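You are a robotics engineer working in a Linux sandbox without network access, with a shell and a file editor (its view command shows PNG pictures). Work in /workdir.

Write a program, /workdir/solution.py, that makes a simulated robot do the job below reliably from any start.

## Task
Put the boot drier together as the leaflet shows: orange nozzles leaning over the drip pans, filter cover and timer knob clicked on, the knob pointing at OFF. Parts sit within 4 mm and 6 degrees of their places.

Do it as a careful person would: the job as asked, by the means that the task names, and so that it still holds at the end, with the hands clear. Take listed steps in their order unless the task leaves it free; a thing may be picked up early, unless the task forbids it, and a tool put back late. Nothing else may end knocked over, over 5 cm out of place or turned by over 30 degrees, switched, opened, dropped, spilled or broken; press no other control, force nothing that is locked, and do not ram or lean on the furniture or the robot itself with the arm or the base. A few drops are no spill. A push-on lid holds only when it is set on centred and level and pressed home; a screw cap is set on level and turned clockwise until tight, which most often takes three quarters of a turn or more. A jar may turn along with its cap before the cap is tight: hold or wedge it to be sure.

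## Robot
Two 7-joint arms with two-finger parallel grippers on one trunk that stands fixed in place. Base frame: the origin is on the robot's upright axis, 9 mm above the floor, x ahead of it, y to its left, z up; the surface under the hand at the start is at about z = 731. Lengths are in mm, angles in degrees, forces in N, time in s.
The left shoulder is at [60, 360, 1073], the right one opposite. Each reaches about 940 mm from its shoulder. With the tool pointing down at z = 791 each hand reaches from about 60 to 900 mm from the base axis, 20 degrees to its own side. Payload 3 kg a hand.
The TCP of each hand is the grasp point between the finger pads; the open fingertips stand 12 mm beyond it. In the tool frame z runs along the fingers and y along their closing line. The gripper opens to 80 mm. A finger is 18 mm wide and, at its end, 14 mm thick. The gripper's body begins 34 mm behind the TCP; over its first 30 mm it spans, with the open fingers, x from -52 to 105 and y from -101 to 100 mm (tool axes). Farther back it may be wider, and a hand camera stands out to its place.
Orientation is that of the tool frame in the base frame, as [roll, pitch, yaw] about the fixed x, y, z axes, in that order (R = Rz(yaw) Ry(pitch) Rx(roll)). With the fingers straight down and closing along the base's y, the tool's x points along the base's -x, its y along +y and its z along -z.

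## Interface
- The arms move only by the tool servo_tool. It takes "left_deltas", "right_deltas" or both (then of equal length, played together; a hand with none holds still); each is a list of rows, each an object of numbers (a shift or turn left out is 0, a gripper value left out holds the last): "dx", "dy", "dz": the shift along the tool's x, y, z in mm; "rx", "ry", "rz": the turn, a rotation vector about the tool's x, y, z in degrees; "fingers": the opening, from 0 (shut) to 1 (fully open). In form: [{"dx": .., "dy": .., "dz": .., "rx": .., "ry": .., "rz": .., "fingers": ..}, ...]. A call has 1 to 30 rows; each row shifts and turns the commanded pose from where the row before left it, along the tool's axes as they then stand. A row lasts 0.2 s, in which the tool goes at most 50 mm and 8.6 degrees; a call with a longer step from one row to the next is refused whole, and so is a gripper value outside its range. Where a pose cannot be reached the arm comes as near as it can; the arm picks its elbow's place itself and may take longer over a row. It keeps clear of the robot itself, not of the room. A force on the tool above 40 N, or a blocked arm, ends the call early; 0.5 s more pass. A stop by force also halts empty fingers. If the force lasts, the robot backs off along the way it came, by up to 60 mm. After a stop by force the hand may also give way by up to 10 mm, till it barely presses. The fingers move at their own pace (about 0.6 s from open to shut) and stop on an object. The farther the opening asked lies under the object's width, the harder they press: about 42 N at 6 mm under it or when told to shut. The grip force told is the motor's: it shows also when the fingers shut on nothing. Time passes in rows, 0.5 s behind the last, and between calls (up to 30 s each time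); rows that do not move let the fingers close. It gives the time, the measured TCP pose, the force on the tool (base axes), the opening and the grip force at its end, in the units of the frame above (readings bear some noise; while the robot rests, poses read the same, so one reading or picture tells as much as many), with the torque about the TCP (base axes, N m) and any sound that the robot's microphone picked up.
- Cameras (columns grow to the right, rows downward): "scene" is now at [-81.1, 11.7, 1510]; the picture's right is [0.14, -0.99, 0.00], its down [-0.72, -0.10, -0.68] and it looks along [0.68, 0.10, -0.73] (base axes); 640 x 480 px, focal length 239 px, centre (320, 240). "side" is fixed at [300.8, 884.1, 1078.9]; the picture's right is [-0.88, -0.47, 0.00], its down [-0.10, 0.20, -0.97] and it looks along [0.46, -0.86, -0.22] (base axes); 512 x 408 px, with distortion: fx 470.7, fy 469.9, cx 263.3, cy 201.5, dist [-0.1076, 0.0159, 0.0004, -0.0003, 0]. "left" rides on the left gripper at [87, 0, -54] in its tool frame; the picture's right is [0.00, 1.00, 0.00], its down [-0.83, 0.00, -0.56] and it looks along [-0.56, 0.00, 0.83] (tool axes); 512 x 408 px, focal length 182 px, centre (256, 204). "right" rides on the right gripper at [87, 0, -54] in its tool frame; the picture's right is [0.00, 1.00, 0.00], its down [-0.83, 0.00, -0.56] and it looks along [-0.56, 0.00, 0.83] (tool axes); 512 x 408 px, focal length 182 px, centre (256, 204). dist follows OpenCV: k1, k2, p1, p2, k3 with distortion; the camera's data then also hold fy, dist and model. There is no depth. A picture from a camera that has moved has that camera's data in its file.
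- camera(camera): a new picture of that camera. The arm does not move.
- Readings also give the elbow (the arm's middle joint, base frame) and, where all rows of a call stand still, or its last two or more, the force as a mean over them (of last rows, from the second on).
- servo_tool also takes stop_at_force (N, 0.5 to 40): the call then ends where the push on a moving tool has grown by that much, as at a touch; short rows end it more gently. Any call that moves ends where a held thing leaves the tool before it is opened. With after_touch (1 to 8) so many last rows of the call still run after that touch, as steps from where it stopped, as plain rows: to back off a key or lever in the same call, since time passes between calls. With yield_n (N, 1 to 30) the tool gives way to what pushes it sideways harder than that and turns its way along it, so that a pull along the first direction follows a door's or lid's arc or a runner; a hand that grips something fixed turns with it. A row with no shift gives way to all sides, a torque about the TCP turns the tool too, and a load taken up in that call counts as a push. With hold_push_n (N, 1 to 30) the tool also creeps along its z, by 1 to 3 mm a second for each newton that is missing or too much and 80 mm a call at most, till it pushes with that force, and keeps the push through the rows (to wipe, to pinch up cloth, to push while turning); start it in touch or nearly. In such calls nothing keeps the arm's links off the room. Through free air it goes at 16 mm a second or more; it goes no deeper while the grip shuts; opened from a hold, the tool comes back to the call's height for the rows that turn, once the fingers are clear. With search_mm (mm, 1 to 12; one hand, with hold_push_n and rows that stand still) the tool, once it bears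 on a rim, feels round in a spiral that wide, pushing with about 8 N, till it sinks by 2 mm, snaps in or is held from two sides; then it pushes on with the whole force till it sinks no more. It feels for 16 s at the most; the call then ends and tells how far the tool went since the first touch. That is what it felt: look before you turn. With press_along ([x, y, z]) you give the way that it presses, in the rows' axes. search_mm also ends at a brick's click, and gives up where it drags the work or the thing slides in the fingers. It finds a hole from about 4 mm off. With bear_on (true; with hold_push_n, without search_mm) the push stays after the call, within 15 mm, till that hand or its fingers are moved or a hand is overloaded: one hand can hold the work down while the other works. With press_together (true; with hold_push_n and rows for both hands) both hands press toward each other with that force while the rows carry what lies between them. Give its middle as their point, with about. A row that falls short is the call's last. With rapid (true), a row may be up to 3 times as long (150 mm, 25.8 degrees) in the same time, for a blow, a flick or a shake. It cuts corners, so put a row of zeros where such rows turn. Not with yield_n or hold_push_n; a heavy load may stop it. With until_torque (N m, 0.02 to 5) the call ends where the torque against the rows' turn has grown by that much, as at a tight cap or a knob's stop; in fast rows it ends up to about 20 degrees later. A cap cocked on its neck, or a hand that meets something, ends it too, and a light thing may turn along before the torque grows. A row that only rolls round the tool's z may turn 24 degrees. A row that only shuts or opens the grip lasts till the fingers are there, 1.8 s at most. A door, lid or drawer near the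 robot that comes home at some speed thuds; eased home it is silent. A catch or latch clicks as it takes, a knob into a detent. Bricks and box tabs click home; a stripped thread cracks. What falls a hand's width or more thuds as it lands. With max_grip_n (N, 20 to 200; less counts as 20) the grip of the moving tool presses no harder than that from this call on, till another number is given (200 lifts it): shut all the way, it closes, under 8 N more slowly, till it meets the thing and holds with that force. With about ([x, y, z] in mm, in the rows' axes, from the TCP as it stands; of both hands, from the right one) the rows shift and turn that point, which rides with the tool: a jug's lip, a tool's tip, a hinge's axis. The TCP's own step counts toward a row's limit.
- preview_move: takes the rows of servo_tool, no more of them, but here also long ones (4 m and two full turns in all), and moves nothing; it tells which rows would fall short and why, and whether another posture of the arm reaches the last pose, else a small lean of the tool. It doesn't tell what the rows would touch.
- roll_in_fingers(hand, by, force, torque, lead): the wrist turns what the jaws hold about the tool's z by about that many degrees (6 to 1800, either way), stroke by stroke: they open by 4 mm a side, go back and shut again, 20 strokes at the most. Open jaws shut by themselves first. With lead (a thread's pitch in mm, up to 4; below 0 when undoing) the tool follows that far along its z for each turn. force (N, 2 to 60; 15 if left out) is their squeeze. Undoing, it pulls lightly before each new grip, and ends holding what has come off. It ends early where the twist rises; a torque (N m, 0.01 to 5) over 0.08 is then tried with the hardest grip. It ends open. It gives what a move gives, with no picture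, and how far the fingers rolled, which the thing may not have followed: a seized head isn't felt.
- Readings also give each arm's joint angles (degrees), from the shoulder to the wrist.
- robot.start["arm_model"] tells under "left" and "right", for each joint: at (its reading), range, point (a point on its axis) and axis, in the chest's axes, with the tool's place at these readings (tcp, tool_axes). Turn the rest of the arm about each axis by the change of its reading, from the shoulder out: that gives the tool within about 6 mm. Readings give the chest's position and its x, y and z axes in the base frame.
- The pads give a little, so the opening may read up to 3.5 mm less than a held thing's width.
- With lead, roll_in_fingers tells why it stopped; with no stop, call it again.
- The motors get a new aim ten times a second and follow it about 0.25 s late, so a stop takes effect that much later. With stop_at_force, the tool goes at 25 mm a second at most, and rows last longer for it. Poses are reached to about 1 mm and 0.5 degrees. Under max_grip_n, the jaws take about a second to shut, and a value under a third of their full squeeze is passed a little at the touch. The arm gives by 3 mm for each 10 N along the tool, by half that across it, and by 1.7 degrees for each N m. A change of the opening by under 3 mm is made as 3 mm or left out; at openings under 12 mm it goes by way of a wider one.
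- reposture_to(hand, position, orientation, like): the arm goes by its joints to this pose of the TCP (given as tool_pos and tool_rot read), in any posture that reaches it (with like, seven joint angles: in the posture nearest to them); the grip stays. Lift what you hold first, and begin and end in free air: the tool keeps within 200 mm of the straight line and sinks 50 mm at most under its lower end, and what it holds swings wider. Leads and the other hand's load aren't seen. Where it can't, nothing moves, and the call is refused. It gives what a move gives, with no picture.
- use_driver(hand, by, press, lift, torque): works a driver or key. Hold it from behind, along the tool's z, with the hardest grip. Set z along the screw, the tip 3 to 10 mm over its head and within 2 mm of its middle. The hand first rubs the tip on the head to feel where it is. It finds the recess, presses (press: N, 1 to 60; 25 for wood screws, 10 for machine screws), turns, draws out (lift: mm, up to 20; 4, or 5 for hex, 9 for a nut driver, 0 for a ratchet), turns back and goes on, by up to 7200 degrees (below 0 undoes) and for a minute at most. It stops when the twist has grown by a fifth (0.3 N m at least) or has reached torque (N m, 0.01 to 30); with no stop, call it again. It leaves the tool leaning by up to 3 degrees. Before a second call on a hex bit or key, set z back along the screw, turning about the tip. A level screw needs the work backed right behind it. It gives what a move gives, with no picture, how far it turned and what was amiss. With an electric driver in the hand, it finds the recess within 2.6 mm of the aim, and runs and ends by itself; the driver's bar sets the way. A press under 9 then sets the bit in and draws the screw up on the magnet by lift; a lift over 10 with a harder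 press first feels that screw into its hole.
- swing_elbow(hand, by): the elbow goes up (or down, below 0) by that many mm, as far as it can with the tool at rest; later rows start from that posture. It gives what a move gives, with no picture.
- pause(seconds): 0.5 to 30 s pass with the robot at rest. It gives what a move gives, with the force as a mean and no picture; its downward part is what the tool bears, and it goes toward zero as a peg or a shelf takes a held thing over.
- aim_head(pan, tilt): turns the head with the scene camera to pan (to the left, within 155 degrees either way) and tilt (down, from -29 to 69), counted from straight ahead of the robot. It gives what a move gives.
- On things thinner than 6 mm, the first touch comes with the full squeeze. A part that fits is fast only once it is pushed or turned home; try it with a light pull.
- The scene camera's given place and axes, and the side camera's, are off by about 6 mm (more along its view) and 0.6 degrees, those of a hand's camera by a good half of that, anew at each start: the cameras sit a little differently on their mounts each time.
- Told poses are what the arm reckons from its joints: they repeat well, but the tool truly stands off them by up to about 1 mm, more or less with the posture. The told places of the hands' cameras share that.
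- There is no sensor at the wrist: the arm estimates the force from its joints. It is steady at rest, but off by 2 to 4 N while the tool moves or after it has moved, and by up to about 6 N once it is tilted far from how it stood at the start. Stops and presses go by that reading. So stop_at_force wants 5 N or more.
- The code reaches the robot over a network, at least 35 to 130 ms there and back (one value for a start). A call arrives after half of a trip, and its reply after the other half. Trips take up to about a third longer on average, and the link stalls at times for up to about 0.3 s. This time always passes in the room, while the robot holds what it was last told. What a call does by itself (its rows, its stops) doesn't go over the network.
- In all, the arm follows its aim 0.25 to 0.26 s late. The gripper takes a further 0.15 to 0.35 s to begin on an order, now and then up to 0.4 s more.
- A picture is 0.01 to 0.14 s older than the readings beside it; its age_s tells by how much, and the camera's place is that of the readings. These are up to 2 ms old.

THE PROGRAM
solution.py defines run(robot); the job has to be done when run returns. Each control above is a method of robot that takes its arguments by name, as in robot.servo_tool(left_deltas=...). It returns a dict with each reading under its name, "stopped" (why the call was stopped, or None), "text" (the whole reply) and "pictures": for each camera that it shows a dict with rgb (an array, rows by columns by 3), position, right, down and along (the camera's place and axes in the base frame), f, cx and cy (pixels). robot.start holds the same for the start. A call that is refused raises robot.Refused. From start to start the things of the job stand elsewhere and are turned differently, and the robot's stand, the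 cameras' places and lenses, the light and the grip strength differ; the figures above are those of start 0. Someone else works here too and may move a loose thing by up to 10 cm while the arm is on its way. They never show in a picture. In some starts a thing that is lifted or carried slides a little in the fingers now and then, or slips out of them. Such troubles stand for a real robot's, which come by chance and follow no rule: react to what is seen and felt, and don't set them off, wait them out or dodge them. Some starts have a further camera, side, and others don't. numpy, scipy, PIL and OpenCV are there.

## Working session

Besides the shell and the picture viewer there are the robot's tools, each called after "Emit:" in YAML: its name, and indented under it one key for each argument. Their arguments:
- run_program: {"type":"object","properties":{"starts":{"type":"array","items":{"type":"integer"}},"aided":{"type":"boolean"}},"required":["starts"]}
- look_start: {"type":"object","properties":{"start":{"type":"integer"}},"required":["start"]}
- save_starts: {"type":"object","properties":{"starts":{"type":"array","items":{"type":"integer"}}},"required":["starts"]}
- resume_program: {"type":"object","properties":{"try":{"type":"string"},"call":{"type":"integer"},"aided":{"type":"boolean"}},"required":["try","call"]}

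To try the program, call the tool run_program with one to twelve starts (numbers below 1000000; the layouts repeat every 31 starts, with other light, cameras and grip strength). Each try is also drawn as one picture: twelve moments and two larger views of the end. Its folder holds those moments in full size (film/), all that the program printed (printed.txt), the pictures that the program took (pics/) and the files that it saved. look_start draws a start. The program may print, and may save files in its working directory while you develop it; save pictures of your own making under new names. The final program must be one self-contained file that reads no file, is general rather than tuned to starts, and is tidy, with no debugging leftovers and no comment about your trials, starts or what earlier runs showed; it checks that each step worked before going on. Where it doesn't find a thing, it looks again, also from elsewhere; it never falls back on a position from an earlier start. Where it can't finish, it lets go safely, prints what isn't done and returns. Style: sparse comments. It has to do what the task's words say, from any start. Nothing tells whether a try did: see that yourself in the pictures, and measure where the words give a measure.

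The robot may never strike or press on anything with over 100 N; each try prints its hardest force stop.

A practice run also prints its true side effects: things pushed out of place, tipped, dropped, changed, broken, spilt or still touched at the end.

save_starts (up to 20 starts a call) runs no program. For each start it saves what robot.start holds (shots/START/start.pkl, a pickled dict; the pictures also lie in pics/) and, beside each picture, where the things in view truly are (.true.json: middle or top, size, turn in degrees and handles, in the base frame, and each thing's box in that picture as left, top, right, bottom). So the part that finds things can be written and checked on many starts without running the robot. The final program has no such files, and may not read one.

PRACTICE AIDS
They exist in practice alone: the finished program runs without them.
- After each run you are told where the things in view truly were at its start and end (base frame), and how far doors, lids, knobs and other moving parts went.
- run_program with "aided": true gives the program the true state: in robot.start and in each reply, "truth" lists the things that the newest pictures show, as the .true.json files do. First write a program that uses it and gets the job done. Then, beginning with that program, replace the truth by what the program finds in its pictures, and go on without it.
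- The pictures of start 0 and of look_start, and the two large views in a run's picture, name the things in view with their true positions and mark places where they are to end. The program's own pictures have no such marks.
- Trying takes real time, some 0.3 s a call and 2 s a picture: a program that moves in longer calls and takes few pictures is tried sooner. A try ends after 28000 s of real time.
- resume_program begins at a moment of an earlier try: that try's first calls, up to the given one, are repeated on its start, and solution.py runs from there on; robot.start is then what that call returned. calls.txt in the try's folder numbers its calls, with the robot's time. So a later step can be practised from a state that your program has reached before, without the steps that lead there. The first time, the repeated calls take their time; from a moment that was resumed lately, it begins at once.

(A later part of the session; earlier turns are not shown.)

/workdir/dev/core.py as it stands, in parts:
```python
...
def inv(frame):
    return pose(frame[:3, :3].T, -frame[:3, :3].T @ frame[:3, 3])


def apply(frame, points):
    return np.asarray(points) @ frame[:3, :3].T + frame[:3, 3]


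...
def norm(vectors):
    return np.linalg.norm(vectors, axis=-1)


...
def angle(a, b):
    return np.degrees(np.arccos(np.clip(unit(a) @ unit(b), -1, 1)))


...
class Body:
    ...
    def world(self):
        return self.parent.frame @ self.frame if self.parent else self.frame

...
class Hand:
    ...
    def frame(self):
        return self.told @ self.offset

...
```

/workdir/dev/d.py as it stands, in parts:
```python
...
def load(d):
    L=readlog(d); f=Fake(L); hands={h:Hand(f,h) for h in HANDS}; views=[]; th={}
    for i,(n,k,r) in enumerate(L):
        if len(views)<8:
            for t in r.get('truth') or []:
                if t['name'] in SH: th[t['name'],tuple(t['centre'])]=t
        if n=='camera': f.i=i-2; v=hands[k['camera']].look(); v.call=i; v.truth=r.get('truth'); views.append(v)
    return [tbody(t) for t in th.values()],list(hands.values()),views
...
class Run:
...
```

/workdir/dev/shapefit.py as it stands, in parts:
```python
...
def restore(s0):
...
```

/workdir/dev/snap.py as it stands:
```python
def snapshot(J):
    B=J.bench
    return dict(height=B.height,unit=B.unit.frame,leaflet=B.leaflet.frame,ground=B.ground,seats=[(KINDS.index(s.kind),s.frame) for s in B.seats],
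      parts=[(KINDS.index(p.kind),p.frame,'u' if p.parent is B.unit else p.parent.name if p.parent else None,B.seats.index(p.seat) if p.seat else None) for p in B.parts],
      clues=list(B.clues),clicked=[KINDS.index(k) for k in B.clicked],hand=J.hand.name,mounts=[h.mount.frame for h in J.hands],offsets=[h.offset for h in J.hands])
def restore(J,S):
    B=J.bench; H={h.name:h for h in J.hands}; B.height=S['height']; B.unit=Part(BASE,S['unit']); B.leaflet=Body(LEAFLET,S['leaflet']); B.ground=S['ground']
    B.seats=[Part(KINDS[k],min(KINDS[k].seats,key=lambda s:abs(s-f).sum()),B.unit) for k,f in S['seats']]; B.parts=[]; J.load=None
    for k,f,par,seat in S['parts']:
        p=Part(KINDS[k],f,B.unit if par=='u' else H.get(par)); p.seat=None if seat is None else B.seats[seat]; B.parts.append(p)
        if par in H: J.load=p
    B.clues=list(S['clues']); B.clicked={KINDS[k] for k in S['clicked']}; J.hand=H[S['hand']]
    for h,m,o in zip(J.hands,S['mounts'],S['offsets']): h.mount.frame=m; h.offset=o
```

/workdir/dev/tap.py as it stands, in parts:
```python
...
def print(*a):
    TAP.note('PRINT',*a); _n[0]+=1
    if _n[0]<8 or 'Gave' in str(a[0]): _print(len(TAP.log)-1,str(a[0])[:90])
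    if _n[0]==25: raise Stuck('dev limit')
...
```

```bash
cd /workdir && cat dev/ex.sh dev/pv.py; dev/ex.sh 016_96 28 120; echo; dev/ex.sh 016_114 30 100
```

```text
#!/bin/bash
r=${1%_*}; s=${1#*_}; awk -v a=$2 -v b=$3 '$1>=a && $1<=b' /workdir/runs/${r}_start$s/log.txt | cut -c1-${4:-170}; echo
from d import *
ims=[]
for a in sys.argv[1:]:
    if ':' not in a: R=Run(a); continue
    c,name=a.split(':'); v=R.post(int(c)); ims.append(crop(v,R.part(name,v),R.B.bodies))
cv2.imwrite('pics/k.png',tile(ims,min(4,len(ims))))
28    mark 0.41 0.0 yaw 38.7 [39.0]
28 CARRY air filter left cost 26 w 50 62.0 at [523.  59. 745.] lean 0 0 seat [-0. -0. 25.]
34    see [-0.8 -1.4 -1.1] U37 co89 pa94 pa69 gp86 fi67
36    grip 49.0 42.8 [-1.2 -0.1  0.1]
39    see [-0.4 -1.  -1.6] co84 gp87 fi71 ('held', [0.1, 0.0, 0.0], [-0.0, 0.0, 0.1])
39    SLID? 0.71 -> 0.78 [-0.6 -0.   0.7] [-0.   0.7  0. ]
43    see [-0.6  0.6 -0.3] U71 bd94 pa55 fi59 no91 ce87 ('held', [0.2, 0.2, 0.0], [0.0, 0.0, -0.1])
43    SLID? 0.59 -> 0.66 [-14.1  -0.   -7.1] [-0.  24.   0.1]
46    see [-0.6  0.3 -1.9] U44 bd83 fi81 no82 ('held', [-0.4, 0.1, -0.0], [0.0, -0.0, -0.0])
48    push 15.0 -> 13.8 False [-1.2 -7.5  5.9]
53    see [-0.6  0.  -2. ] U46 bd92 fi88 no80 ('held', [-0.1, 0.1, -0.0], [0.0, -0.0, -0.0])
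55    !  3 (left hand): it sank and bears again, or is held from two sides; the comm [3.8, -0.6, 0.0]
57    push 14.8 -> 12.8 True [-4.1  5.1 26.2]
62    see [-0.6 -0.4 -2. ] U59 bd99 fi25 no83 ce88
62 PRINT the air filter doesn't sit as it should
75    see [-0.6 -0.2 -1. ] U76 co91 pa91 bd82 pa88 gp93 no86 ce79 no91
75    WAYUP fi False 1.0 5 76 [23]
75    settle fi 2.1 0.4 True
75    FOUND [('fi', [633.0, 52.0, 801.0], [-0.0, 0.0, 1.0], (5, 23))] missing [] 1.0s
75    FOUND [] missing [] 0.0s
75 CARRY filter cover left cost 17 w 64 76.0 at [406.  87. 748.] lean 0 0 seat [-0. -0. 22.]
79    see [-0.2  0.4 -0.1] co94 pa87 pa95 gp95
81    grip 63.7 42.8 [-1.1 -0.2  0. ]
84    see [-0.2  0.8 -0.3] co84 pa87 pa95 gp95 ('held', [0.1, -0.0, -0.2], [0.1, 0.0, 0.2])
88    see [-0.6 -0.  -1.1] U66 co83 bd96 pa79 no93 ce86 ('held', [0.2, -0.0, -0.2], [0.1, 0.0, -0.0])
91    see [-0.9 -0.3 -1.3] U70 co80 gd96 bd99 pa94 no95 ce82 ('held', [0.4, -0.0, -0.1], [0.0, 0.0, 0.0])
93    !  3 (left hand): it sank and bears again, or is held from two sides; the comm [-3.5, 0.7, -4.3]
95    push 9.9 -> 5.3 False [-12.8   6.6  28.1]
100    see [0.1 0.6 0. ] U72 co75 gd99 bd87 pa90 no91 ce94 ('held', [-0.3, -0.0, -0.1], [0.1, 0.0, -0.1])
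102    !  3 (left hand): it sank and bears again, or is held from two sides; the comm [-2.2, 0.5, -4.7]
104    push 12.0 -> 6.9 False [-12.5   8.3  30.4]
109    see [-0.2  0.1  0.1] U76 co75 gd94 bd88 pa93 no89 ce94 ('held', [0.1, -0.0, -0.1], [0.0, 0.0, -0.0])
111    !  3 (left hand): it sank and bears again, or is held from two sides; the comm [-2.8, -0.1, -4.6]
113    push 11.4 -> 6.5 False [-14.1   7.8  28.2]
115 PRINT the filter cover doesn't go in


34    see [-0.8 -0.1 -0.6] pa93 gd87 bd99 fi0 co92
34 PRINT the air filter isn't where it was
47    see [ 0.2 -0.1 -0.6] U70 pa75 gd89 bd89 co95 no95 kn86
47    WAYUP fi True 1.0 -5 44 [0]
47    FOUND [('fi', [535.0, 112.0, 745.0], [0.0, 0.0, 1.0], (2, 0))] missing [] 0.9s
47    FOUND [] missing [] 0.0s
47 CARRY air filter left cost 24 w 50 62.0 at [535. 112. 745.] lean 0 0 seat [-0. -0. 19.]
50    see [-0.9 -0.1 -0.4] pa97 co92 kn94 fi77
50    WAYUP fi False 1.0 44 77 [0]
52    grip 49.3 40.2 [ 0.1  1.3 -0.3]
55    see [-0.4 -0.3 -0.6] pa96 co85 kn90 fi74 ('held', [0.2, 0.0, 0.0], [-0.0, 0.0, 0.1])
59    see [-0.4 -1.  -0.3] U64 pa74 pa93 co93 no93 no91 kn81 fi66 ('held', [0.3, 0.2, -0.0], [-0.0, 0.0, 0.1])
59    SLID? 0.67 -> 0.73 [ -7.8  -0.  -10.2] [ -0.  -24.1   0.1]
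62    see [-0.4 -0.2 -0. ] pa96 co95 kn87 fi64 ('held', [0.0, 0.0, 0.0], [0.0, 0.0, -0.0])
62    SLID? 0.64 -> 0.68 [ 0. -0.  0.] [ 0.  0. -0.]
64    push 13.8 -> 11.5 False [ 4.7 10.7 -0.3]
68    see [-0.1  0.1 -0.2] pa93 co95 kn85 fi60 ('held', [-4.3, -0.0, -0.0], [-0.0, -0.0, 0.0])
68    SLID? 0.60 -> 0.66 [ 6.5  0.  -2.2] [ -0. -12.   0.]
70    !  3 (left hand): it sank and bears again, or is held from two sides; the comm [2.5, 4.1, -6.4]
72    push 24.0 -> 16.7 True [-7.3  4.9 27.5]
77    see [ 0.2 -0.5 -0.3] U76 pa75 pa90 gd98 bd99 co96 no85 no93 kn82 fi18
77 PRINT the air filter doesn't sit as it should
90    see [-0.1 -0.1  0. ] U73 gp94 pa88 gd81 pa92 gd96 bd96 co93 no89 no82 kn76
90    FOUND [] missing ['fi'] 0.8s
```

```bash
cd /workdir && export OMP_NUM_THREADS=1 && python dev/pv.py 016_96 39:air 43:air 46:air 62:air 016_114 55:air 59:air 62:air 77:air
```

```text
(no output)
```

View /workdir/pics/k.png

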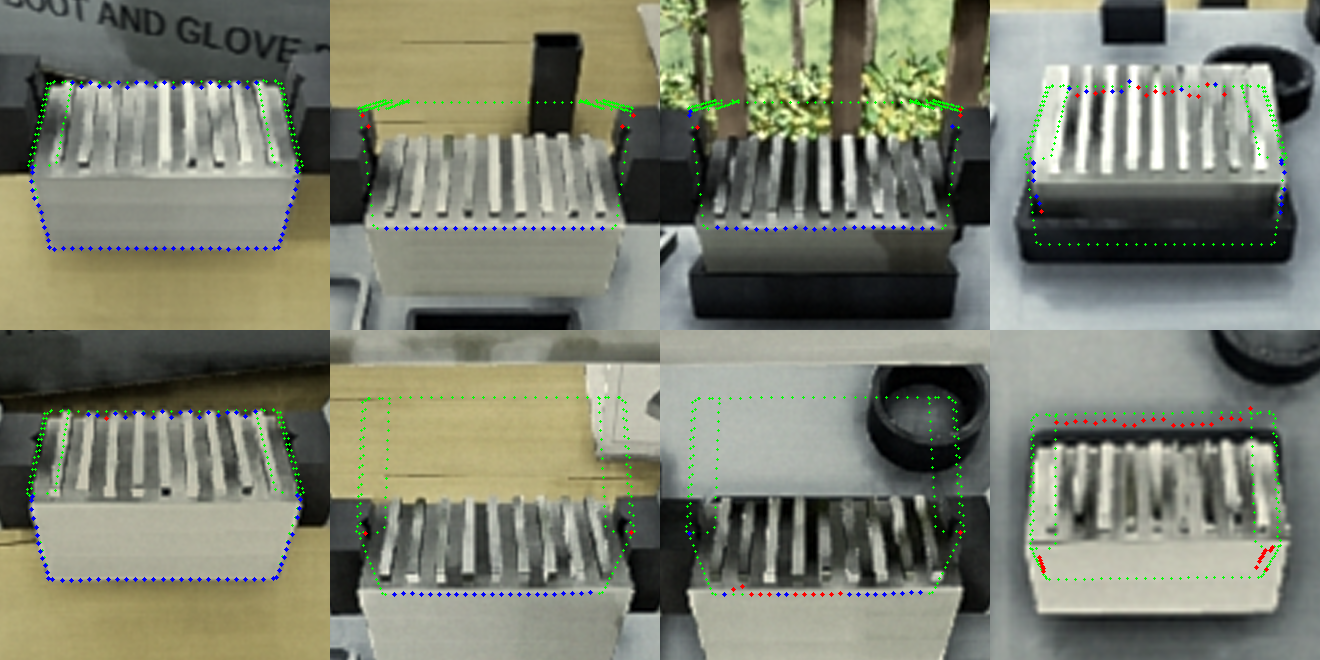

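```bash
cd /workdir && export OMP_NUM_THREADS=1 && cat > dev/t30.py <<'E'
from d import *
AB={'air filter':'fi','filter cover':'co','timer knob':'kn','cedar block':'ce','drip pan':'pa','glove duct':'gd','glove paddle':'gp','boot duct':'bd','boot nozzle':'no','drier unit':'U'}
for d in sorted(sum((glob.glob(f'runs/{a}*') for a in sys.argv[1:]),[])):
    R=Run(d); last=None; n=0
    for (c,tag) in sorted(R.S):
        if tag!='pre': continue
        restore(R.J,R.S[c,'pre']); p=R.J.load
        if not p: last=None; continue
        h=R.J.hand; h.reply=R.L[c-1][2]; pre=p.frame
        restore(R.J,R.S.get((c,'post'),R.S[c,'pre'])); p=R.J.load
        i=c+2
        if (i,'post') not in R.S: continue
        restore(R.J,R.S[i,'post']); p=R.J.load; h.reply=R.L[i-1][2]
        T=[t for t in R.L[i][2].get('truth') or [] if t['name']==p.kind.name and norm(t['centre']-p.centre)<60]
        if not T: continue
        n+=1
        t=T[0]; tc=apply(inv(h.frame),t['centre']); err=apply(p.frame,p.shape.centre)-tc; tilt=angle(p.world[:3,2],Z)
        e0=apply(pre,p.shape.centre)-tc; tilt0=angle((h.frame@pre)[:3,2],Z)
        f=lambda a:min(abs(a-t['tilt']),abs(180-a-t['tilt']))
        if norm(e0)>3.5 or f(tilt0)>2.5 or norm(err)>3.5 or f(tilt)>2.5: print(d[5:],i,AB[p.kind.name],'before',e0.round(0),'%.0f'%f(tilt0),'after',err.round(0),'%.0f'%f(tilt))
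        last=tc
E
python dev/t30.py 015 016 | cut -c1-110
```

```text
015_start11 284 gp before [ -0.   0. -17.] 0 after [0. 0. 0.] 1
015_start11 332 bd before [0. 0. 4.] 0 after [0. 0. 4.] 0
015_start11 339 bd before [-1.  1.  4.] 0 after [-0.  1.  4.] 0
015_start12 187 ce before [0. 0. 1.] 3 after [0. 0. 1.] 3
015_start12 190 ce before [-0.  0.  1.] 3 after [-0.  0.  1.] 3
015_start12 327 gp before [-1.  1.  3.] 0 after [-1.  1.  3.] 0
015_start5 285 gd before [-2.  1.  3.] 0 after [-1.  1.  1.] 0
015_start7 192 bd before [-4.  1. -3.] 0 after [-0.  1.  1.] 1
015_start7 379 no before [-2.  1.  2.] 0 after [-3.  1.  2.] 0
015_start7 423 no before [ 2. -1. -1.] 0 after [ 3. -1. -1.] 0
015_start7 427 no before [ 4.  0. -1.] 1 after [ 4.  1. -1.] 1
015_start7 430 no before [ 4.  0. -1.] 1 after [ 4.  0. -1.] 1
016_start101 42 fi before [-2. -1.  4.] 0 after [-2. -1.  4.] 0
016_start101 45 fi before [-2.  0.  4.] 0 after [-2.  0.  4.] 0
016_start101 124 kn before [ 1. -2.  3.] 0 after [ 1. -2.  3.] 0
016_start101 128 kn before [-0. -1.  4.] 0 after [-1. -1.  4.] 0
016_start101 197 pa before [-1. -1.  4.] 1 after [-1. -1.  4.] 1
016_start101 200 pa before [-1. -0.  4.] 1 after [-1. -0.  4.] 1
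016_start101 225 pa before [-1. -2.  3.] 1 after [-1. -2.  3.] 1
016_start101 268 gd before [ 4. -1.  0.] 1 after [ 4. -1.  0.] 1
016_start101 310 gd before [1. 1. 3.] 0 after [1. 1. 3.] 0
016_start101 331 gp before [-0.  1.  3.] 0 after [-0.  1.  3.] 0
016_start101 354 gp before [-1. -0.  4.] 0 after [-1. -0.  4.] 0
016_start101 468 no before [ 2. -1.  3.] 1 after [ 2. -1.  3.] 1
016_start107 81 fi before [-0.  0.  2.] 0 after [2. 0. 3.] 0
016_start107 84 fi before [2. 0. 3.] 0 after [-1.  0.  3.] 0
016_start110 183 pa before [-2.  1.  2.] 0 after [-3.  1.  2.] 0
016_start110 365 no before [-3.  1.  2.] 0 after [-3.  1.  2.] 0
016_start112 64 fi before [-1. -0.  3.] 0 after [-2.  0.  3.] 0
016_start112 68 fi before [-3.  1.  3.] 0 after [-3.  1.  3.] 0
016_start112 71 fi before [-2.  1.  3.] 0 after [-2.  1.  3.] 0
016_start112 239 gd before [-4.  0. -1.] 0 after [-1. -0.  1.] 1
016_start112 527 no before [-1.  0. -4.] 0 after [-2. -0.  1.] 0
016_start114 59 fi before [-1. -0.  2.] 1 after [-12.  -0.  -8.] 24
016_start114 62 fi before [-12.   1. -10.] 23 after [-12.   1. -10.] 23
016_start114 68 fi before [-12.   1.  -9.] 23 after [ -5.   1. -13.] 12
016_start120 41 fi before [ 0. -1.  1.] 0 after [-8. -1. -0.] 24
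016_start120 44 fi before [-9. -1. -0.] 24 after [-9. -1. -0.] 24
016_start120 196 co before [-1.  0.  0.] 0 after [-0.  0.  9.] 12
016_start120 200 co before [2. 0. 8.] 12 after [6. 1. 4.] 12
016_start120 203 co before [6. 0. 5.] 12 after [5. 1. 5.] 12
016_start120 212 co before [4. 1. 5.] 11 after [3. 0. 5.] 11
016_start120 221 co before [3. 0. 5.] 9 after [3. 0. 5.] 9
016_start120 537 bd before [ 1. -0.  4.] 0 after [ 1. -0.  4.] 1
016_start120 622 no before [ 2. -0.  4.] 0 after [ 3. -1. -2.] 1
016_start120 649 no before [ 2. -1.  4.] 0 after [ 1. -2. -3.] 6
016_start120 676 no before [ 2. -0.  3.] 1 after [ 4. -1. -7.] 18
016_start120 721 no before [2. 1. 4.] 0 after [-1.  0. -1.] 7
016_start120 725 no before [-1. -1. -1.] 14 after [-1. -0. -0.] 13
016_start120 728 no before [-1.  0.  0.] 13 after [-1.  1.  0.] 13
016_start120 735 no before [-1.  0. -1.] 14 after [-1.  1. -1.] 14
016_start120 742 no before [-2.  1. -1.] 14 after [-2.  2.  2.] 1
016_start96 43 fi before [-0.  1.  2.] 0 after [-8.  1. -6.] 24
016_start96 46 fi before [-8.  1. -4.] 24 after [-8.  1. -4.] 24
016_start96 53 fi before [-8.  1. -4.] 24 after [-8.  1. -4.] 24
016_start96 1024 co before [1. 1. 4.] 0 after [1. 1. 4.] 0
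016_start96 1033 co before [1. 0. 5.] 1 after [0. 0. 4.] 1
016_start96 1042 co before [1. 0. 4.] 3 after [1. 0. 4.] 2
016_start96 1206 co before [-1. -0.  2.] 4 after [ 1. -0.  2.] 2
016_start96 1273 co before [-1.  0.  3.] 4 after [0. 0. 2.] 2
016_start99 200 pa before [ 3. -1. -2.] 1 after [-1. -1. -1.] 1
```

```bash
cd /workdir && export OMP_NUM_THREADS=1 && grep -h SLID runs/01[56]_start{11,12,5,7,101,106,107,108,110,111,112,118,99}/log.txt | awk '{print $3,$5}' | tr '\n' ';' | cut -c1-900; echo; dev/ex.sh 016_120 30 230 150 | grep -v "^[0-9]*    see" | cut -c1-140 | head -50; python dev/pv.py 016_120 41:air 81:cover 196:cover 200:cover 622:nozzle 649:nozzle 676:nozzle 725:nozzle
```

```text
0.71 0.75;0.61 0.87;0.23 0.87;0.71 0.81;0.66 0.95;0.67 0.71;0.68 0.72;0.63 0.70;0.68 0.72;0.64 0.70;0.66 0.78;0.97 1.01;0.69 0.94;0.65 0.91;0.68 0.90;0.58 0.94;0.39 0.72;0.58 0.71;0.71 0.75;0.70 0.74;0.70 0.84;0.81 0.88;0.66 0.70;0.63 0.67;0.67 0.71;0.70 0.87;0.64 0.82;0.53 0.66;0.49 0.68;0.59 0.63;0.72 0.76;0.70 0.85;0.58 0.83;0.69 0.95;0.61 0.97;0.71 0.80;0.63 0.76;0.79 0.94;0.60 0.67;0.70 0.74;0.64 0.68;0.66 0.75;0.72 0.76;0.72 0.76;0.76 0.84;0.48 0.93;0.61 0.85;0.71 0.89;0.53 0.79;0.46 0.75;0.75 0.79;0.66 0.70;0.71 0.93;0.62 0.88;0.81 0.93;0.54 0.96;0.58 0.67;0.64 0.68;0.64 0.68;0.57 0.90;0.55 0.96;0.54 0.92;0.97 1.01;0.62 0.89;0.86 0.97;0.74 0.82;

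34    grip 28.9 30.6 [ 1.2 -0.3  1.2]
41    SLID? 0.16 -> 0.69 [-15.7  -0.   -0.1] [-0.  24.   0.1]
46    !  3 (right hand): it sank and bears again, or is held from two sides; the com [0.4, 1.4, -2.8]
48    push 16.9 -> 10.0 True [-3.4  1.  27.8]
53    settle fi 1.7 0.7 True
53 CARRY filter cover left cost 18 w 44 56.0 at [464. 171. 745.] lean 0 0 seat [-0.  0. 19.]
62    grip 43.4 29.7 [ 1.1  0.7 -1. ]
74    !  3 (left hand): it sank and bears again, or is held from two sides; the comm [0.1, 0.9, -8.7]
76    ! snap 
76    push 10.7 -> 0.6 True [-14.4   5.4  30.2]
78    ! pop 
81 PRINT the filter cover doesn't sit as it should
94    FOUND [] missing ['fi', 'co'] 2.4s
116    ! thud 
121    WAYUP fi False 1.0 5 38 [3]
121    settle fi 0.3 0.1 True
121    FOUND [('fi', [666.0, 146.0, 796.0], [-0.0, -0.0, 1.0], (1, 3))] missing ['co'] 7.5s
121    FOUND [] missing ['co'] 5.9s
136    WAYUP fi False 1.0 5 67 [3]
136    settle fi 0.7 0.8 True
136    FOUND [('fi', [665.0, 146.0, 796.0], [-0.0, -0.0, 1.0], (1, 3))] missing ['co'] 2.1s
136    FOUND [] missing ['co'] 1.5s
163    WAYUP co False -1.0 -5 15 [180]
163    FOUND [('co', [399.0, 657.0, 745.0], [0.0, -0.0, -1.0], (2, 180))] missing [] 6.7s
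163    FOUND [] missing [] 0.0s
163 CARRY filter cover left cost 85 w 44 56.0 at [399. 657. 745.] lean 60 30 [ 440. -200.  763.] [-26.8   0.   -1.5]
169    WAYUP co False -1.0 15 36 [180]
171    grip 43.4 30.0 [ 3.6  0.  -2.1]
187    WAYUP co False 0.01 36 40 [90]
187 CARRY filter cover left cost 36 w 44 56.0 at [ 440. -200.  763.] lean 60 30 seat [-6.6  0.  25.4]
191    WAYUP co False 0.0 40 40 [90]
193    grip 43.4 30.8 [-1.3  0.2  0.2]
196    SLID? 0.50 -> 0.73 [-2.   0.   8.5] [ 0.  12.3 -0. ]
200    SLID? 0.71 -> 0.78 [ 3.7  0.4 -4.2] [-0.1  0.   0.5]
205    !  3 (left hand): it sank and bears again, or is held from two sides; the comm [0.7, 3.7, -10.4]
207    push 11.2 -> 0.1 False [-4.7  0.1 28.4]
214    !  3 (left hand): it sank and bears again, or is held from two sides; the comm [-0.2, 2.7, -10.4]
216    push 10.8 -> -0.7 False [-6.5  0.4 26.9]
223    !  3 (left hand): it sank and bears again, or is held from two sides; the comm [-0.3, 1.2, -9.6]
225    push 10.2 -> 0.0 False [-5.  -0.6 27.6]
227 PRINT the filter cover doesn't go in
```

View /workdir/pics/k.png

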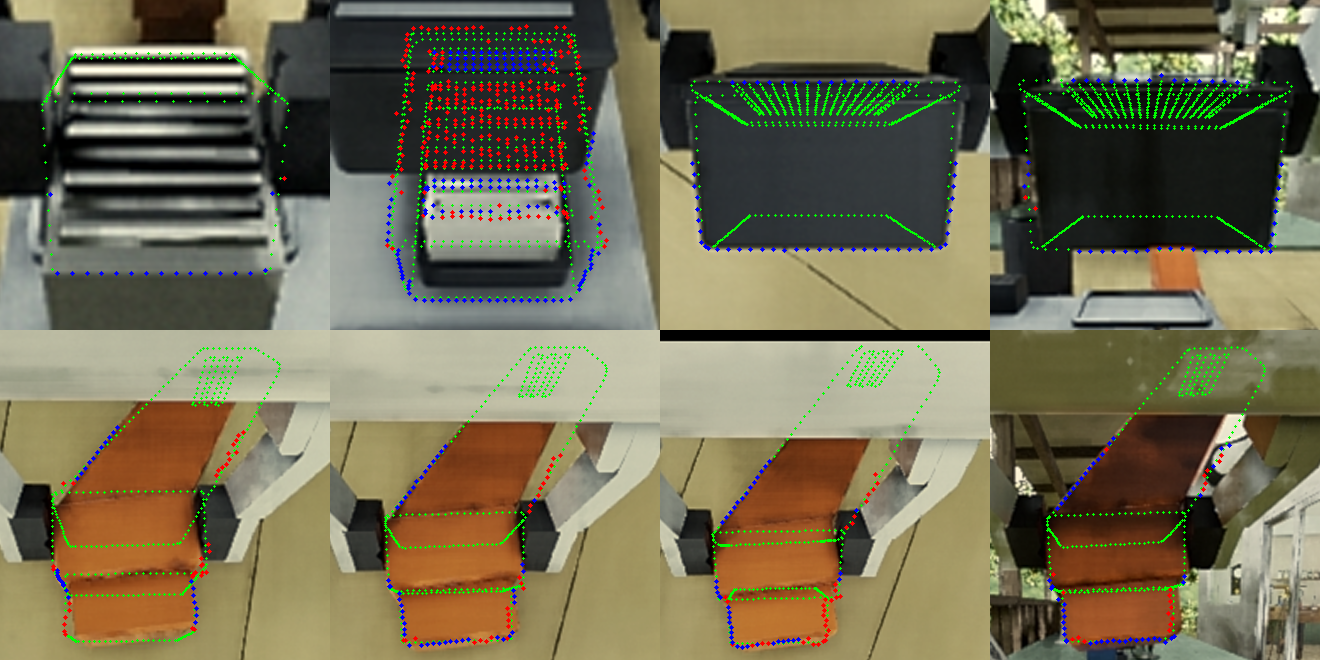

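```bash
cd /workdir && export OMP_NUM_THREADS=1 && cat dev/calls.py; python dev/calls.py runs/016_start120 left 73 83 'filter cover' | cut -c1-230; python - <<'E'
import pickle
L=pickle.load(open('/workdir/runs/016_start120/log.pkl','rb'))
print(L[77][1]); print(L[77][2]['text'][:300]); print(L[76][2]['clock'],L[77][2]['clock'])
E
dev/ex.sh 016_120 395 412 150; dev/ex.sh 016_120 545 811 150 | grep -v "^[0-9]*    see" | grep -v "FOUND \[\]"
```

```text
import pickle,sys
L=pickle.load(open(sys.argv[1]+'/log.pkl','rb')); h=sys.argv[2]; name=sys.argv[5] if len(sys.argv)>5 else ''
for i in range(int(sys.argv[3]),int(sys.argv[4])):
    n,k,r=L[i]
    if n=='camera':
        print(i,'cam',[(t['centre'],t['yaw'],t['tilt'],t['foot_top_z']) for t in r.get('truth') or [] if t['name']==name]); continue
    if n!='pause': print(i,n[:5],len(k.get(h+'_deltas',[])),r['clock'],r[h+'_tool_pos'],r[h+'_tool_rot'],r[h+'_width'],r[h+'_grasp_force'],r[h+'_ft_force'],(r['stopped'] or '')[:330] if 'asked' not in (r['stopped'] or '') else 'touch')
73 servo 12 143.8 [665.5, 143.8, 813.9] [180.0, 0.0, 84.6] 43.4 29.9 [0.4, -1.5, 0.4] touch
74 servo 3 151.2 [665.9, 144.8, 805.0] [-179.9, -0.1, 84.7] 43.4 30.2 [2.4, -1.4, 2.0] stopped in row 3 (left hand): it sank and bears again, or is held from two sides; the commanded pose is now the measured one
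75 servo 8 153.4 [666.1, 144.6, 804.8] [-179.9, -0.2, 84.8] 43.4 29.8 [-2.3, 0.7, 12.9] 
76 servo 8 155.5 [665.5, 144.5, 803.8] [-179.9, -0.2, 84.7] 43.4 30.1 [-14.4, 5.4, 30.2] 
77 servo 1 161.9 [665.5, 144.5, 803.8] [-179.9, -0.1, 84.8] 43.5 0.0 [0.2, 0.2, 2.6] 
78 servo 6 163.7 [666.3, 144.6, 841.2] [-179.9, -0.2, 84.7] 56.2 0.0 [1.3, 0.3, -1.2] 
79 servo 2 164.6 [665.2, 144.2, 853.3] [-179.9, -0.2, 84.7] 56.2 0.0 [0.6, 0.9, 0.8] 
81 cam [([672.0, 144.0, 849.0], 85.0, 0, [834.0, 863.0])]
82 servo 2 166.9 [664.7, 145.3, 912.2] [-179.9, -0.2, 84.8] 56.2 0.0 [-0.9, 0.1, 1.5] 
{'left_deltas': [{'fingers': 0.7}]}
clock: 161.9
left_tool_pos: [665.5, 144.5, 803.8]
left_tool_rot: [-179.9, -0.1, 84.8]
left_ft_force: [0.2, 0.2, 2.6]
left_mean force: [0.23, 0.32, 2.61]
left_ft_torque: [-0.02, 0.04, -0.01]
left_width: 43.5
left_grasp_force: 0.0
left_joint angles: [10.6, 38.7, 9.4, 105.1, -10.0, 37.1, -69.3]
left_el
155.5 161.9
400    see [-0.4 -0.3 -0.7] U94 gd93
402    grip 26.1 30.6 [ 3.1 -0.1 -1.4]
405 PRINT the glove duct left the fingers
406    !  1 (left hand): the held thing left the tool; the commanded pose is now the 
406 PRINT the arm was stopped on its way

545    settle bd 0.5 0.6 True
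545 CARRY boot nozzle left cost 19 w 31 43.0 at [719. 396. 776.] lean 0 0 seat [  0. -22.  71.]
555    grip 30.3 30.2 [ 0.4 -0.4  0. ]
558    SLID? 0.68 -> 0.77 [-0.3  0.2 -1.2] [ 0.1  0.2 -0.1]
560    ! thud 14 (left hand): the held thing left the tool; the commanded pose is now the
560 PRINT the boot nozzle left the fingers
572    FOUND [('no', [734.0, 502.0, 755.0], [0.02, -0.73, -0.68], (1, 133))] missing [] 1.4s
572 CARRY boot nozzle left cost 41 w 31 43.0 at [734. 502. 755.] lean 43 60 [500. 220. 794.] [ -0. -29.  67.]
577    grip 31.0 29.8 [0.9 0.2 1.4]
580    SLID? 0.72 -> 0.82 [-0.3  0.   0.1] [-0.2 -0.7 -0.6]
582    !  27 (left hand): the held thing left the tool; the commanded pose is now the
582 PRINT the boot nozzle left the fingers
595    FOUND [('no', [453.0, 160.0, 748.0], [-1.0, -0.0, -0.05], (1, 94))] missing [] 1.4s
595 CARRY boot nozzle left cost 45 w 44 56.0 at [453. 160. 748.] lean 33 60 seat [-17.    0.   37.8]
601 PRINT no proper hold on the boot nozzle
614    FOUND [('no', [454.0, 159.0, 747.0], [-1.0, 0.0, -0.05], (2, 94))] missing [] 1.4s
614 CARRY boot nozzle left cost 53 w 44 56.0 at [454. 159. 747.] lean 33 60 seat [-17.    0.   37.8]
619    grip 45.1 30.1 [ 2.8 -0.4 -1.4]
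622    SLID? 0.12 -> 0.31 [ 1.6 -1.  -6.3] [ 0.2 -0.2 -0.8]
622 PRINT the boot nozzle hangs askew
641    FOUND [('no', [449.0, 129.0, 747.0], [-1.0, 0.0, -0.05], (2, 94))] missing [] 1.4s
641 CARRY boot nozzle left cost 45 w 44 56.0 at [449. 129. 747.] lean 33 60 seat [-17.    0.   37.8]
646    grip 45.1 30.3 [-0.8 -2.2 -3.1]
649    SLID? 0.12 -> 0.33 [ 1.7 -1.  -3.6] [  0.5 -12.4  -1.4]
649 PRINT the boot nozzle hangs askew
668    FOUND [('no', [450.0, 109.0, 747.0], [-1.0, 0.0, -0.05], (2, 94))] missing [] 1.5s
668 CARRY boot nozzle left cost 45 w 44 56.0 at [450. 109. 747.] lean 33 60 seat [-17.    0.   37.8]
673    grip 45.1 30.5 [ 3.1 -1.4 -0.1]
676    SLID? 0.16 -> 0.29 [ 5.6 -1.1 -2.7] [  0.2 -24.7  -1.2]
676 PRINT the boot nozzle hangs askew
695    FOUND [('no', [451.0, 89.0, 747.0], [-1.0, 0.0, -0.04], (2, 94))] missing [] 1.4s
695 CARRY boot nozzle left cost 45 w 44 56.0 at [451.  89. 747.] lean 32 60 seat [-17.    0.   37.8]
700 PRINT no proper hold on the boot nozzle
713    FOUND [('no', [451.0, 88.0, 747.0], [-1.0, 0.01, -0.05], (2, 94))] missing [] 1.5s
713 CARRY boot nozzle left cost 53 w 44 56.0 at [451.  88. 747.] lean 33 60 seat [-17.    0.   37.8]
718    grip 44.9 29.8 [ 1.6 -2.2  0.3]
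721    SLID? 0.14 -> 0.41 [-0.7 -0.5 -1.5] [  0.4 -12.6  -1.3]
725    SLID? 0.46 -> 0.54 [-0.1  0.1  0.8] [ 0.2 -0.1 -0.8]
728    SLID? 0.54 -> 0.58 [ 0.2  0.  -0. ] [ 0.  -0.  -0.1]
730    push 18.5 -> 14.8 False [ 3.9 -3.2  3.4]
735    SLID? 0.51 -> 0.55 [-0.2  0.1 -0. ] [ 0.  -0.  -0.1]
737    push 19.3 -> 16.3 False [ 3.9 -9.5  8.9]
742    SLID? 0.53 -> 0.66 [-2.3  0.4 -0.9] [ 0.9 12.7 -2.5]
744    !  3 (left hand): it sank and bears again, or is held from two sides; the comm [-0.7, -1.5, -18.1]
744    push 19.9 -> 1.8 True [ 1.2 -0.4  0.8]
748    settle no 1.9 2.5 True
748 CARRY boot nozzle right cost 19 w 31 43.0 at [ 620. -109.  776.] lean 0 0 seat [ -0. -22.  71.]
756    grip 30.4 30.1 [ 0.4 -0.4  0.2]
761    ! thud 6 (right hand): the held thing left the tool; the commanded pose is now the
761 PRINT the boot nozzle left the fingers
773    FOUND [('no', [648.0, -74.0, 776.0], [-0.0, -0.0, 1.0], (1, 0))] missing [] 1.6s
773 CARRY boot nozzle right cost 19 w 31 43.0 at [648. -74. 776.] lean 0 0 seat [ -0. -22.  71.]
778    grip 30.4 30.5 [ 0.7  1.2 -0.4]
781    SLID? 0.56 -> 0.77 [ 0.7  0.1 -1.3] [0.2 0.1 0.2]
789    push 1.6 -> 1.6 True [ 0.1 -0.5  0.6]
793    settle no 0.3 0.3 True
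809    settle pa 0.7 0.4 True
809    settle gd 0.7 0.1 True
809    settle pa 1.2 0.2 True
809    settle bd 0.8 1.5 True
809    settle ce 0.7 0.5 True
809    settle gp 1.1 0.5 True
809    settle gp 0.7 0.6 True
809    settle bd 0.6 0.4 True
809    settle gd 0.6 0.2 True
809    settle no 0.9 1.6 True
809    settle no 1.1 0.6 True
```

```bash
cd /workdir && export OMP_NUM_THREADS=1 && python - <<'E'
import pickle,glob,numpy as np
for d in sorted(glob.glob('runs/01[56]*')):
    L=pickle.load(open(d+'/log.pkl','rb')); ts=[]
    for i,(n,k,r) in enumerate(L):
        for h in ('left','right'):
            rows=k.get(h+'_deltas')
            if rows and len(rows)==1 and list(rows[0])==['fingers'] and rows[0]['fingers']>0:
                dt=r['clock']-L[i-1][2]['clock']; ts.append(dt)
                if abs(r[h+'_width']-80*rows[0]['fingers'])>1.5 or dt>3: print(d,i,round(dt,1),r[h+'_width'],80*rows[0]['fingers'],L[i-1][2][h+'_ft_force'],r['stopped'])
        if r['stopped'] and not any(s in r['stopped'] for s in ('as was asked','left the tool','sank')): print(d[5:],i,r['stopped'][:150])
E
dev/ex.sh 016_107 170 232 150 | grep -v "FOUND \[\]"; python dev/calls.py runs/016_start107 right 214 227 | cut -c1-200
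```

```text
016_start101 157 stopped in row 3 (right hand): the force on the tool passed its limit at 40 N (the readings are from after the stop); the commanded pose is now the me
runs/016_start120 77 6.4 43.5 56.0 [-14.4, 5.4, 30.2] None
016_start96 812 stopped in row 26 (left hand): the force on the tool passed its limit at 40 N (the readings are from after the stop); the commanded pose is now the me
172    see [ 0.3 -0.5 -0.9] pa78 bd98
174    grip 0.0 26.4 [ 1.3 -1.1  2.3]
176 PRINT no proper hold on the drip pan
190    see [-0.3 -0.8  0.3] no81 bd92
190    WAYUP pa True 1.0 -5 49 [0]
190    FOUND [('pa', [311.0, -218.0, 757.0], [-0.01, -0.01, 1.0], (2, 0))] missing [] 1.4s
190 CARRY drip pan right cost 46 w 64 76.0 at [681. 115. 757.] lean 30 30 seat [-5.2  0.  18. ]
194    see [ 0.9 -1.  -0.5] pa80 gd58 gp89 no80 bd98
196    grip 63.2 33.6 [0.3 1.  4.1]
199    see [ 0.2 -1.1 -0.4] pa86 gd84 gp85 no67 ('held', [0.1, -0.2, 0.1], [0.1, -0.0, -0.0])
204    see [-0.7 -1.3 -0.2] pa91 kn84 no82 gd96 ('held', [-0.1, 0.0, -0.0], [0.1, -0.0, 0.1])
207    see [ 1.1 -1.  -0.1] pa79 kn52 ('held', [0.1, -0.0, 0.0], [0.1, -0.0, 0.1])
209    !  3 (right hand): it sank and bears again, or is held from two sides; the com [2.5, 1.0, -2.9]
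210    push 6.4 -> 3.2 True [-4.5 -2.4 14.8]
215    see [-0.  -0.8 -1.2] pa83 kn85 no92 gd98
215    settle pa 2.0 0.1 True
215 CARRY drip pan left cost 32 w 64 76.0 at [ 311. -218.  757.] lean 1 0 seat [-0.  0. 21.]
220 PRINT the arm fell short
220 CARRY drip pan left cost 32 w 64 76.0 at [ 311. -218.  757.] lean 1 0 seat [-0.  0. 21.]
225 PRINT the arm fell short
225 CARRY drip pan left cost 32 w 64 76.0 at [ 311. -218.  757.] lean 1 0 seat [-0.  0. 21.]
230 PRINT the arm fell short
230 CARRY drip pan left cost 32 w 64 76.0 at [ 311. -218.  757.] lean 1 0 seat [-0.  0. 21.]

215 cam []
216 servo 7 443.2 [861.8, -65.6, 1075.0] [-179.9, -29.8, 9.5] 76.5 0.1 [0.2, 1.6, 0.7] 
217 servo 29 449.6 [418.9, -601.0, 1074.9] [180.0, 0.2, 179.9] 76.5 0.0 [1.0, 0.2, 0.3] 
218 servo 0 457.5 [419.5, -600.6, 1074.5] [-179.9, 0.2, -180.0] 76.5 0.0 [-0.2, 0.5, 2.4] 
219 servo 0 458.3 [419.6, -600.4, 1074.6] [-179.9, 0.2, -180.0] 76.5 0.0 [-0.2, 0.5, 2.4] 
220 servo 0 459.1 [419.6, -600.4, 1074.6] [-179.9, 0.2, -180.0] 76.5 0.0 [-0.2, 0.5, 2.5] 
221 servo 0 460.4 [419.4, -600.6, 1074.6] [-179.9, 0.2, -180.0] 76.5 0.1 [0.7, 0.8, 2.6] 
222 repos 0 465.7 [419.6, -600.4, 1074.6] [-179.9, 0.2, -180.0] 76.5 0.0 [0.7, -0.3, 2.2] 
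223 servo 0 473.6 [419.3, -600.6, 1074.6] [-179.9, 0.2, -180.0] 76.5 0.1 [0.1, 0.3, 3.1] 
224 servo 0 474.4 [419.6, -600.4, 1074.6] [-179.9, 0.2, -180.0] 76.5 0.1 [0.1, 0.3, 3.0] 
225 servo 0 475.1 [419.8, -600.5, 1074.5] [-179.9, 0.2, -180.0] 76.5 0.1 [0.2, 0.7, 1.7] 
226 servo 0 476.4 [419.5, -600.5, 1074.6] [-179.9, 0.2, -180.0] 76.5 0.1 [-0.4, 0.7, 1.6] 
```

```bash
cd /workdir && export OMP_NUM_THREADS=1 && cat > dev/j.py <<'E'
import pickle,sys
L=pickle.load(open('runs/%s_start%s/log.pkl'%tuple(sys.argv[1].split('_')),'rb')); h=sys.argv[2]
for i in range(int(sys.argv[3]),int(sys.argv[4])+1):
    n,k,r=L[i]
    if n in('camera','pause'): continue
    extra=[l for l in r['text'].split('\n') if not l.startswith(('left_','right_','clock','chest','head'))]
    print(i,n[:5],len(k.get(h+'_deltas',[])),r[h+'_tool_pos'],[round(x) for x in r[h+'_tool_rot']],[round(x) for x in r[h+'_joint angles']],r[h+'_ft_force'],' '.join(extra)[:200])
E
python dev/j.py 016_107 left 218 220; echo;  python dev/j.py 016_101 right 150 162; dev/ex.sh 016_101 135 165 140;  dev/ex.sh 016_101 255 290 140 | grep -v see; python dev/j.py 016_101 left 269 272;python dev/j.py 016_101 right 269 272; echo; python dev/j.py 016_111 left 489 492; python dev/j.py 016_111 right 489 492; python dev/j.py 016_96 left 811 812
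```

```text
218 servo 30 [320.9, -140.5, 1072.6] [-180, 0, -40] [164, -37, -88, 113, -39, 73, -130] [-1.0, 0.7, -1.1] left hand out of reach, approached as far as the arm can: row 29 (row 29: joint 1 at its end (1 is at the shoulder); short by 27.0 mm and 8.0 degrees) left joints allow a turn about the tool's z of: [
219 servo 27 [321.0, -140.0, 1072.6] [-180, 0, -39] [163, -37, -88, 113, -39, 73, -130] [-1.1, 0.6, -1.1] left hand out of reach, approached as far as the arm can: row 1 (row 1: joint 1 at its end (1 is at the shoulder); short by 27.0 mm and 8.0 degrees) left joints allow a turn about the tool's z of: [80
220 servo 26 [321.0, -140.0, 1072.7] [-180, 0, -39] [164, -37, -88, 113, -39, 73, -130] [-1.1, 0.6, -1.1] left hand out of reach, approached as far as the arm can: row 1 (row 1: joint 1 at its end (1 is at the shoulder); short by 10.0 mm and 1.0 degrees) left joints allow a turn about the tool's z of: [80

150 servo 17 [718.2, 73.9, 853.6] [-180, 16, 173] [32, 53, 4, 73, -20, 44, 54] [0.3, -1.7, 0.5] right joints allow a turn about the tool's z of: [90.0, -280.0]
153 servo 4 [719.2, 73.0, 824.0] [180, 15, 173] [32, 56, 4, 71, -19, 42, 54] [0.3, -1.0, 0.6] right joints allow a turn about the tool's z of: [90.0, -280.0]
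156 servo 9 [718.9, 74.4, 813.3] [-180, 15, 173] [32, 58, 4, 70, -20, 42, 54] [-1.2, -0.9, 0.2] right joints allow a turn about the tool's z of: [90.0, -280.0] stopped in row 7 (right hand): the force on the tool changed by as much as was asked; the commanded pose now lies on the row's line, as 
157 servo 3 [718.2, 73.7, 809.5] [-180, 15, 173] [32, 58, 4, 70, -20, 42, 54] [0.1, -2.7, 0.4] right joints allow a turn about the tool's z of: [90.0, -280.0] the right tool went since the first touch: [-0.7, -0.6, -3.9] stops so far: 1, the hardest at 40 N stopped in row 3 (right hand): the fo
158 servo 8 [718.4, 74.4, 809.3] [-180, 15, 173] [32, 58, 4, 70, -20, 41, 54] [-3.4, -5.0, 14.6] right joints allow a turn about the tool's z of: [90.0, -280.0] stops so far: 1, the hardest at 40 N
159 servo 8 [718.4, 74.4, 809.3] [180, 15, 173] [32, 58, 4, 70, -20, 41, 54] [-9.4, -9.9, 29.1] right joints allow a turn about the tool's z of: [90.0, -280.0] stops so far: 1, the hardest at 40 N
160 servo 1 [718.5, 74.3, 809.2] [-180, 15, 173] [32, 58, 4, 71, -20, 41, 54] [-0.2, -1.6, -0.4] right joints allow a turn about the tool's z of: [90.0, -280.0] stops so far: 1, the hardest at 40 N
161 servo 6 [718.1, 73.2, 839.8] [-180, 15, 173] [32, 54, 4, 72, -19, 43, 54] [-0.1, -1.1, -0.2] right joints allow a turn about the tool's z of: [90.0, -280.0] stops so far: 1, the hardest at 40 N
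162 servo 2 [718.5, 74.5, 859.3] [-180, 15, 173] [32, 53, 4, 72, -19, 45, 53] [0.8, -1.5, 0.1] right joints allow a turn about the tool's z of: [90.0, -280.0] stops so far: 1, the hardest at 40 N
139    see [ 0.   0.7 -1.9] U85 gd90 kn77 no62 co91
139    mark 0.42 -1.5 yaw -97.8 [-97.0]
139    settle kn 1.2 1.0 True
139 CARRY cedar block right cost 26 w 26 38.0 at [ 699. -223.  742.] lean 15 15 seat [-0.  -1.9 20.2]
143    see [-0.3  0.2 -2. ] pa88 bd87 gp94 gd89 no66 ce68
145    grip 25.0 36.1 [ 0.6 -0.6 -0.1]
148    see [-0.4  0.3 -1.5] pa89 bd92 gp92 gd95 no56 ce97 ('held', [-0.4, 0.0, -0.0], [0.0, -0.0, -0.0])
152    see [ 0.5  0.6 -2.4] U88 gp78 gd85 kn73 no89 no65 ce84 co82 ('held', [-0.1, 0.0, -0.0], [0.0, -0.0, -0.0])
155    see [ 0.6  0.5 -2.3] U86 gp70 gd85 kn73 no80 ce70 co79 ('held', [-0.6, -0.1, -0.0], [0.0, 0.0, 0.0])
155    SLID? 0.70 -> 0.84 [ 0.2  0.  -0.8] [ 0.   0.1 -0. ]
157    !  3 (right hand): the force on the tool passed its limit at 40 N (the reading [-0.7, -0.6, -3.9]
159    push 9.4 -> 5.4 True [-9.4 -9.9 29.1]
164    see [ 0.8  0.3 -2.3] U88 gp77 gd94 kn74 no93 no66 ce92 co79
164    settle ce 0.6 0.4 True
164 CARRY drip pan left cost 41 w 64 76.0 at [430. 265. 738.] lean 15 15 seat [-3.8  0.  23.3]

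256    settle gd 0.5 1.1 True
256 CARRY glove duct right cost 26 w 26 38.0 at [ 827. -176.  757.] lean 15 15 seat [ 1.9 -0.  49.2]
265    grip 26.0 36.1 [-0.2 -0.8 -0.2]
271 PRINT the arm fell short

269 servo 0 [418.6, 599.1, 1076.6] [180, 0, 180] [13, -28, -43, 138, -21, 65, -17] [-0.4, 1.9, 0.3] right joints allow a turn about the tool's z of: [50.0, -270.0] stops so far: 1, the hardest at 40 N
270 servo 0 [418.8, 598.9, 1076.7] [180, 0, 180] [13, -28, -43, 138, -21, 64, -17] [-0.7, 1.1, -0.4] right hand out of reach, approached as far as the arm can: row 11 (row 11: joint 1 at its end (1 is at the shoulder); short by 10.0 mm and 5.0 degrees) right joints allow a turn about the tool's z of:
271 servo 0 [418.6, 599.0, 1076.6] [180, 0, 180] [13, -28, -43, 138, -21, 64, -17] [-0.7, 1.1, -0.4] right hand out of reach, approached as far as the arm can: row 1 (row 1: joint 1 at its end (1 is at the shoulder); short by 12.0 mm and 5.0 degrees) right joints allow a turn about the tool's z of: [
272 servo 0 [418.6, 599.0, 1076.7] [180, 0, 180] [13, -28, -43, 138, -21, 64, -17] [-0.6, 2.4, 0.3] right joints allow a turn about the tool's z of: [70.0, -250.0] stops so far: 1, the hardest at 40 N
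269 servo 3 [823.1, -176.6, 889.3] [-180, 15, 162] [159, -67, -120, 72, -71, 64, 62] [-1.2, -0.5, -1.0] right joints allow a turn about the tool's z of: [50.0, -270.0] stops so far: 1, the hardest at 40 N
270 servo 17 [784.6, -45.6, 889.7] [179, 10, -134] [164, -90, -90, 64, -89, 80, 2] [-0.8, -0.8, 1.3] right hand out of reach, approached as far as the arm can: row 11 (row 11: joint 1 at its end (1 is at the shoulder); short by 10.0 mm and 5.0 degrees) right joints allow a turn about the tool's z of:
271 servo 6 [784.4, -44.2, 889.6] [179, 10, -133] [164, -90, -90, 64, -89, 80, 1] [1.0, -0.7, 1.2] right hand out of reach, approached as far as the arm can: row 1 (row 1: joint 1 at its end (1 is at the shoulder); short by 12.0 mm and 5.0 degrees) right joints allow a turn about the tool's z of: [
272 servo 17 [499.9, 80.6, 836.4] [179, 10, -133] [157, -83, -100, 112, -93, 70, 42] [-0.2, -1.2, 0.3] right joints allow a turn about the tool's z of: [70.0, -250.0] stops so far: 1, the hardest at 40 N

490 servo 4 [765.0, -28.5, 1072.6] [-180, -10, 15] [24, 62, 26, 25, -30, 89, -130] [0.3, -1.2, 1.5] left joints allow a turn about the tool's z of: [0.0, 0.0]
491 servo 25 [758.9, -12.3, 1074.2] [180, -10, 20] [28, 71, 35, 6, -41, 97, -130] [1.7, -1.1, 1.5] left hand out of reach, approached as far as the arm can: row 1 (row 1: joint 4 at its end (1 is at the shoulder); short by 11.0 mm and 2.0 degrees) left joints allow a turn about the tool's z of: [70
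492 servo 24 [758.9, -11.2, 1074.4] [180, -9, 20] [27, 71, 40, 6, -46, 98, -130] [1.4, -1.1, 1.9] left hand out of reach, approached as far as the arm can: row 1 (row 1: joint 4 at its end (1 is at the shoulder); short by 28.0 mm and 6.0 degrees) left joints allow a turn about the tool's z of: [70
490 servo 0 [418.4, -599.7, 1076.3] [-180, 0, 180] [-46, -21, 12, 140, 4, 61, -37] [-0.6, -0.3, -0.4] left joints allow a turn about the tool's z of: [0.0, 0.0]
491 servo 0 [418.6, -599.4, 1076.3] [-180, 0, 180] [-46, -21, 12, 140, 4, 61, -37] [-0.2, 0.0, -0.2] left hand out of reach, approached as far as the arm can: row 1 (row 1: joint 4 at its end (1 is at the shoulder); short by 11.0 mm and 2.0 degrees) left joints allow a turn about the tool's z of: [70
492 servo 0 [418.3, -599.6, 1076.3] [-180, 0, 180] [-46, -21, 12, 140, 4, 61, -37] [-0.3, 0.0, -0.1] left hand out of reach, approached as far as the arm can: row 1 (row 1: joint 4 at its end (1 is at the shoulder); short by 28.0 mm and 6.0 degrees) left joints allow a turn about the tool's z of: [70
811 servo 10 [540.1, 299.4, 854.7] [-180, 2, -178] [49, 15, -39, 141, 21, 26, -5] [0.4, -1.6, -0.3] left joints allow a turn about the tool's z of: [220.0, -150.0]
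812 servo 28 [540.9, 300.2, 758.2] [180, 2, -178] [36, 31, -22, 137, 40, 16, -20] [1.0, -0.6, 0.8] left joints allow a turn about the tool's z of: [260.0, -160.0] stops so far: 1, the hardest at 40 N stopped in row 26 (left hand): the force on the tool passed its limit at 40 N (the readings are fro
```

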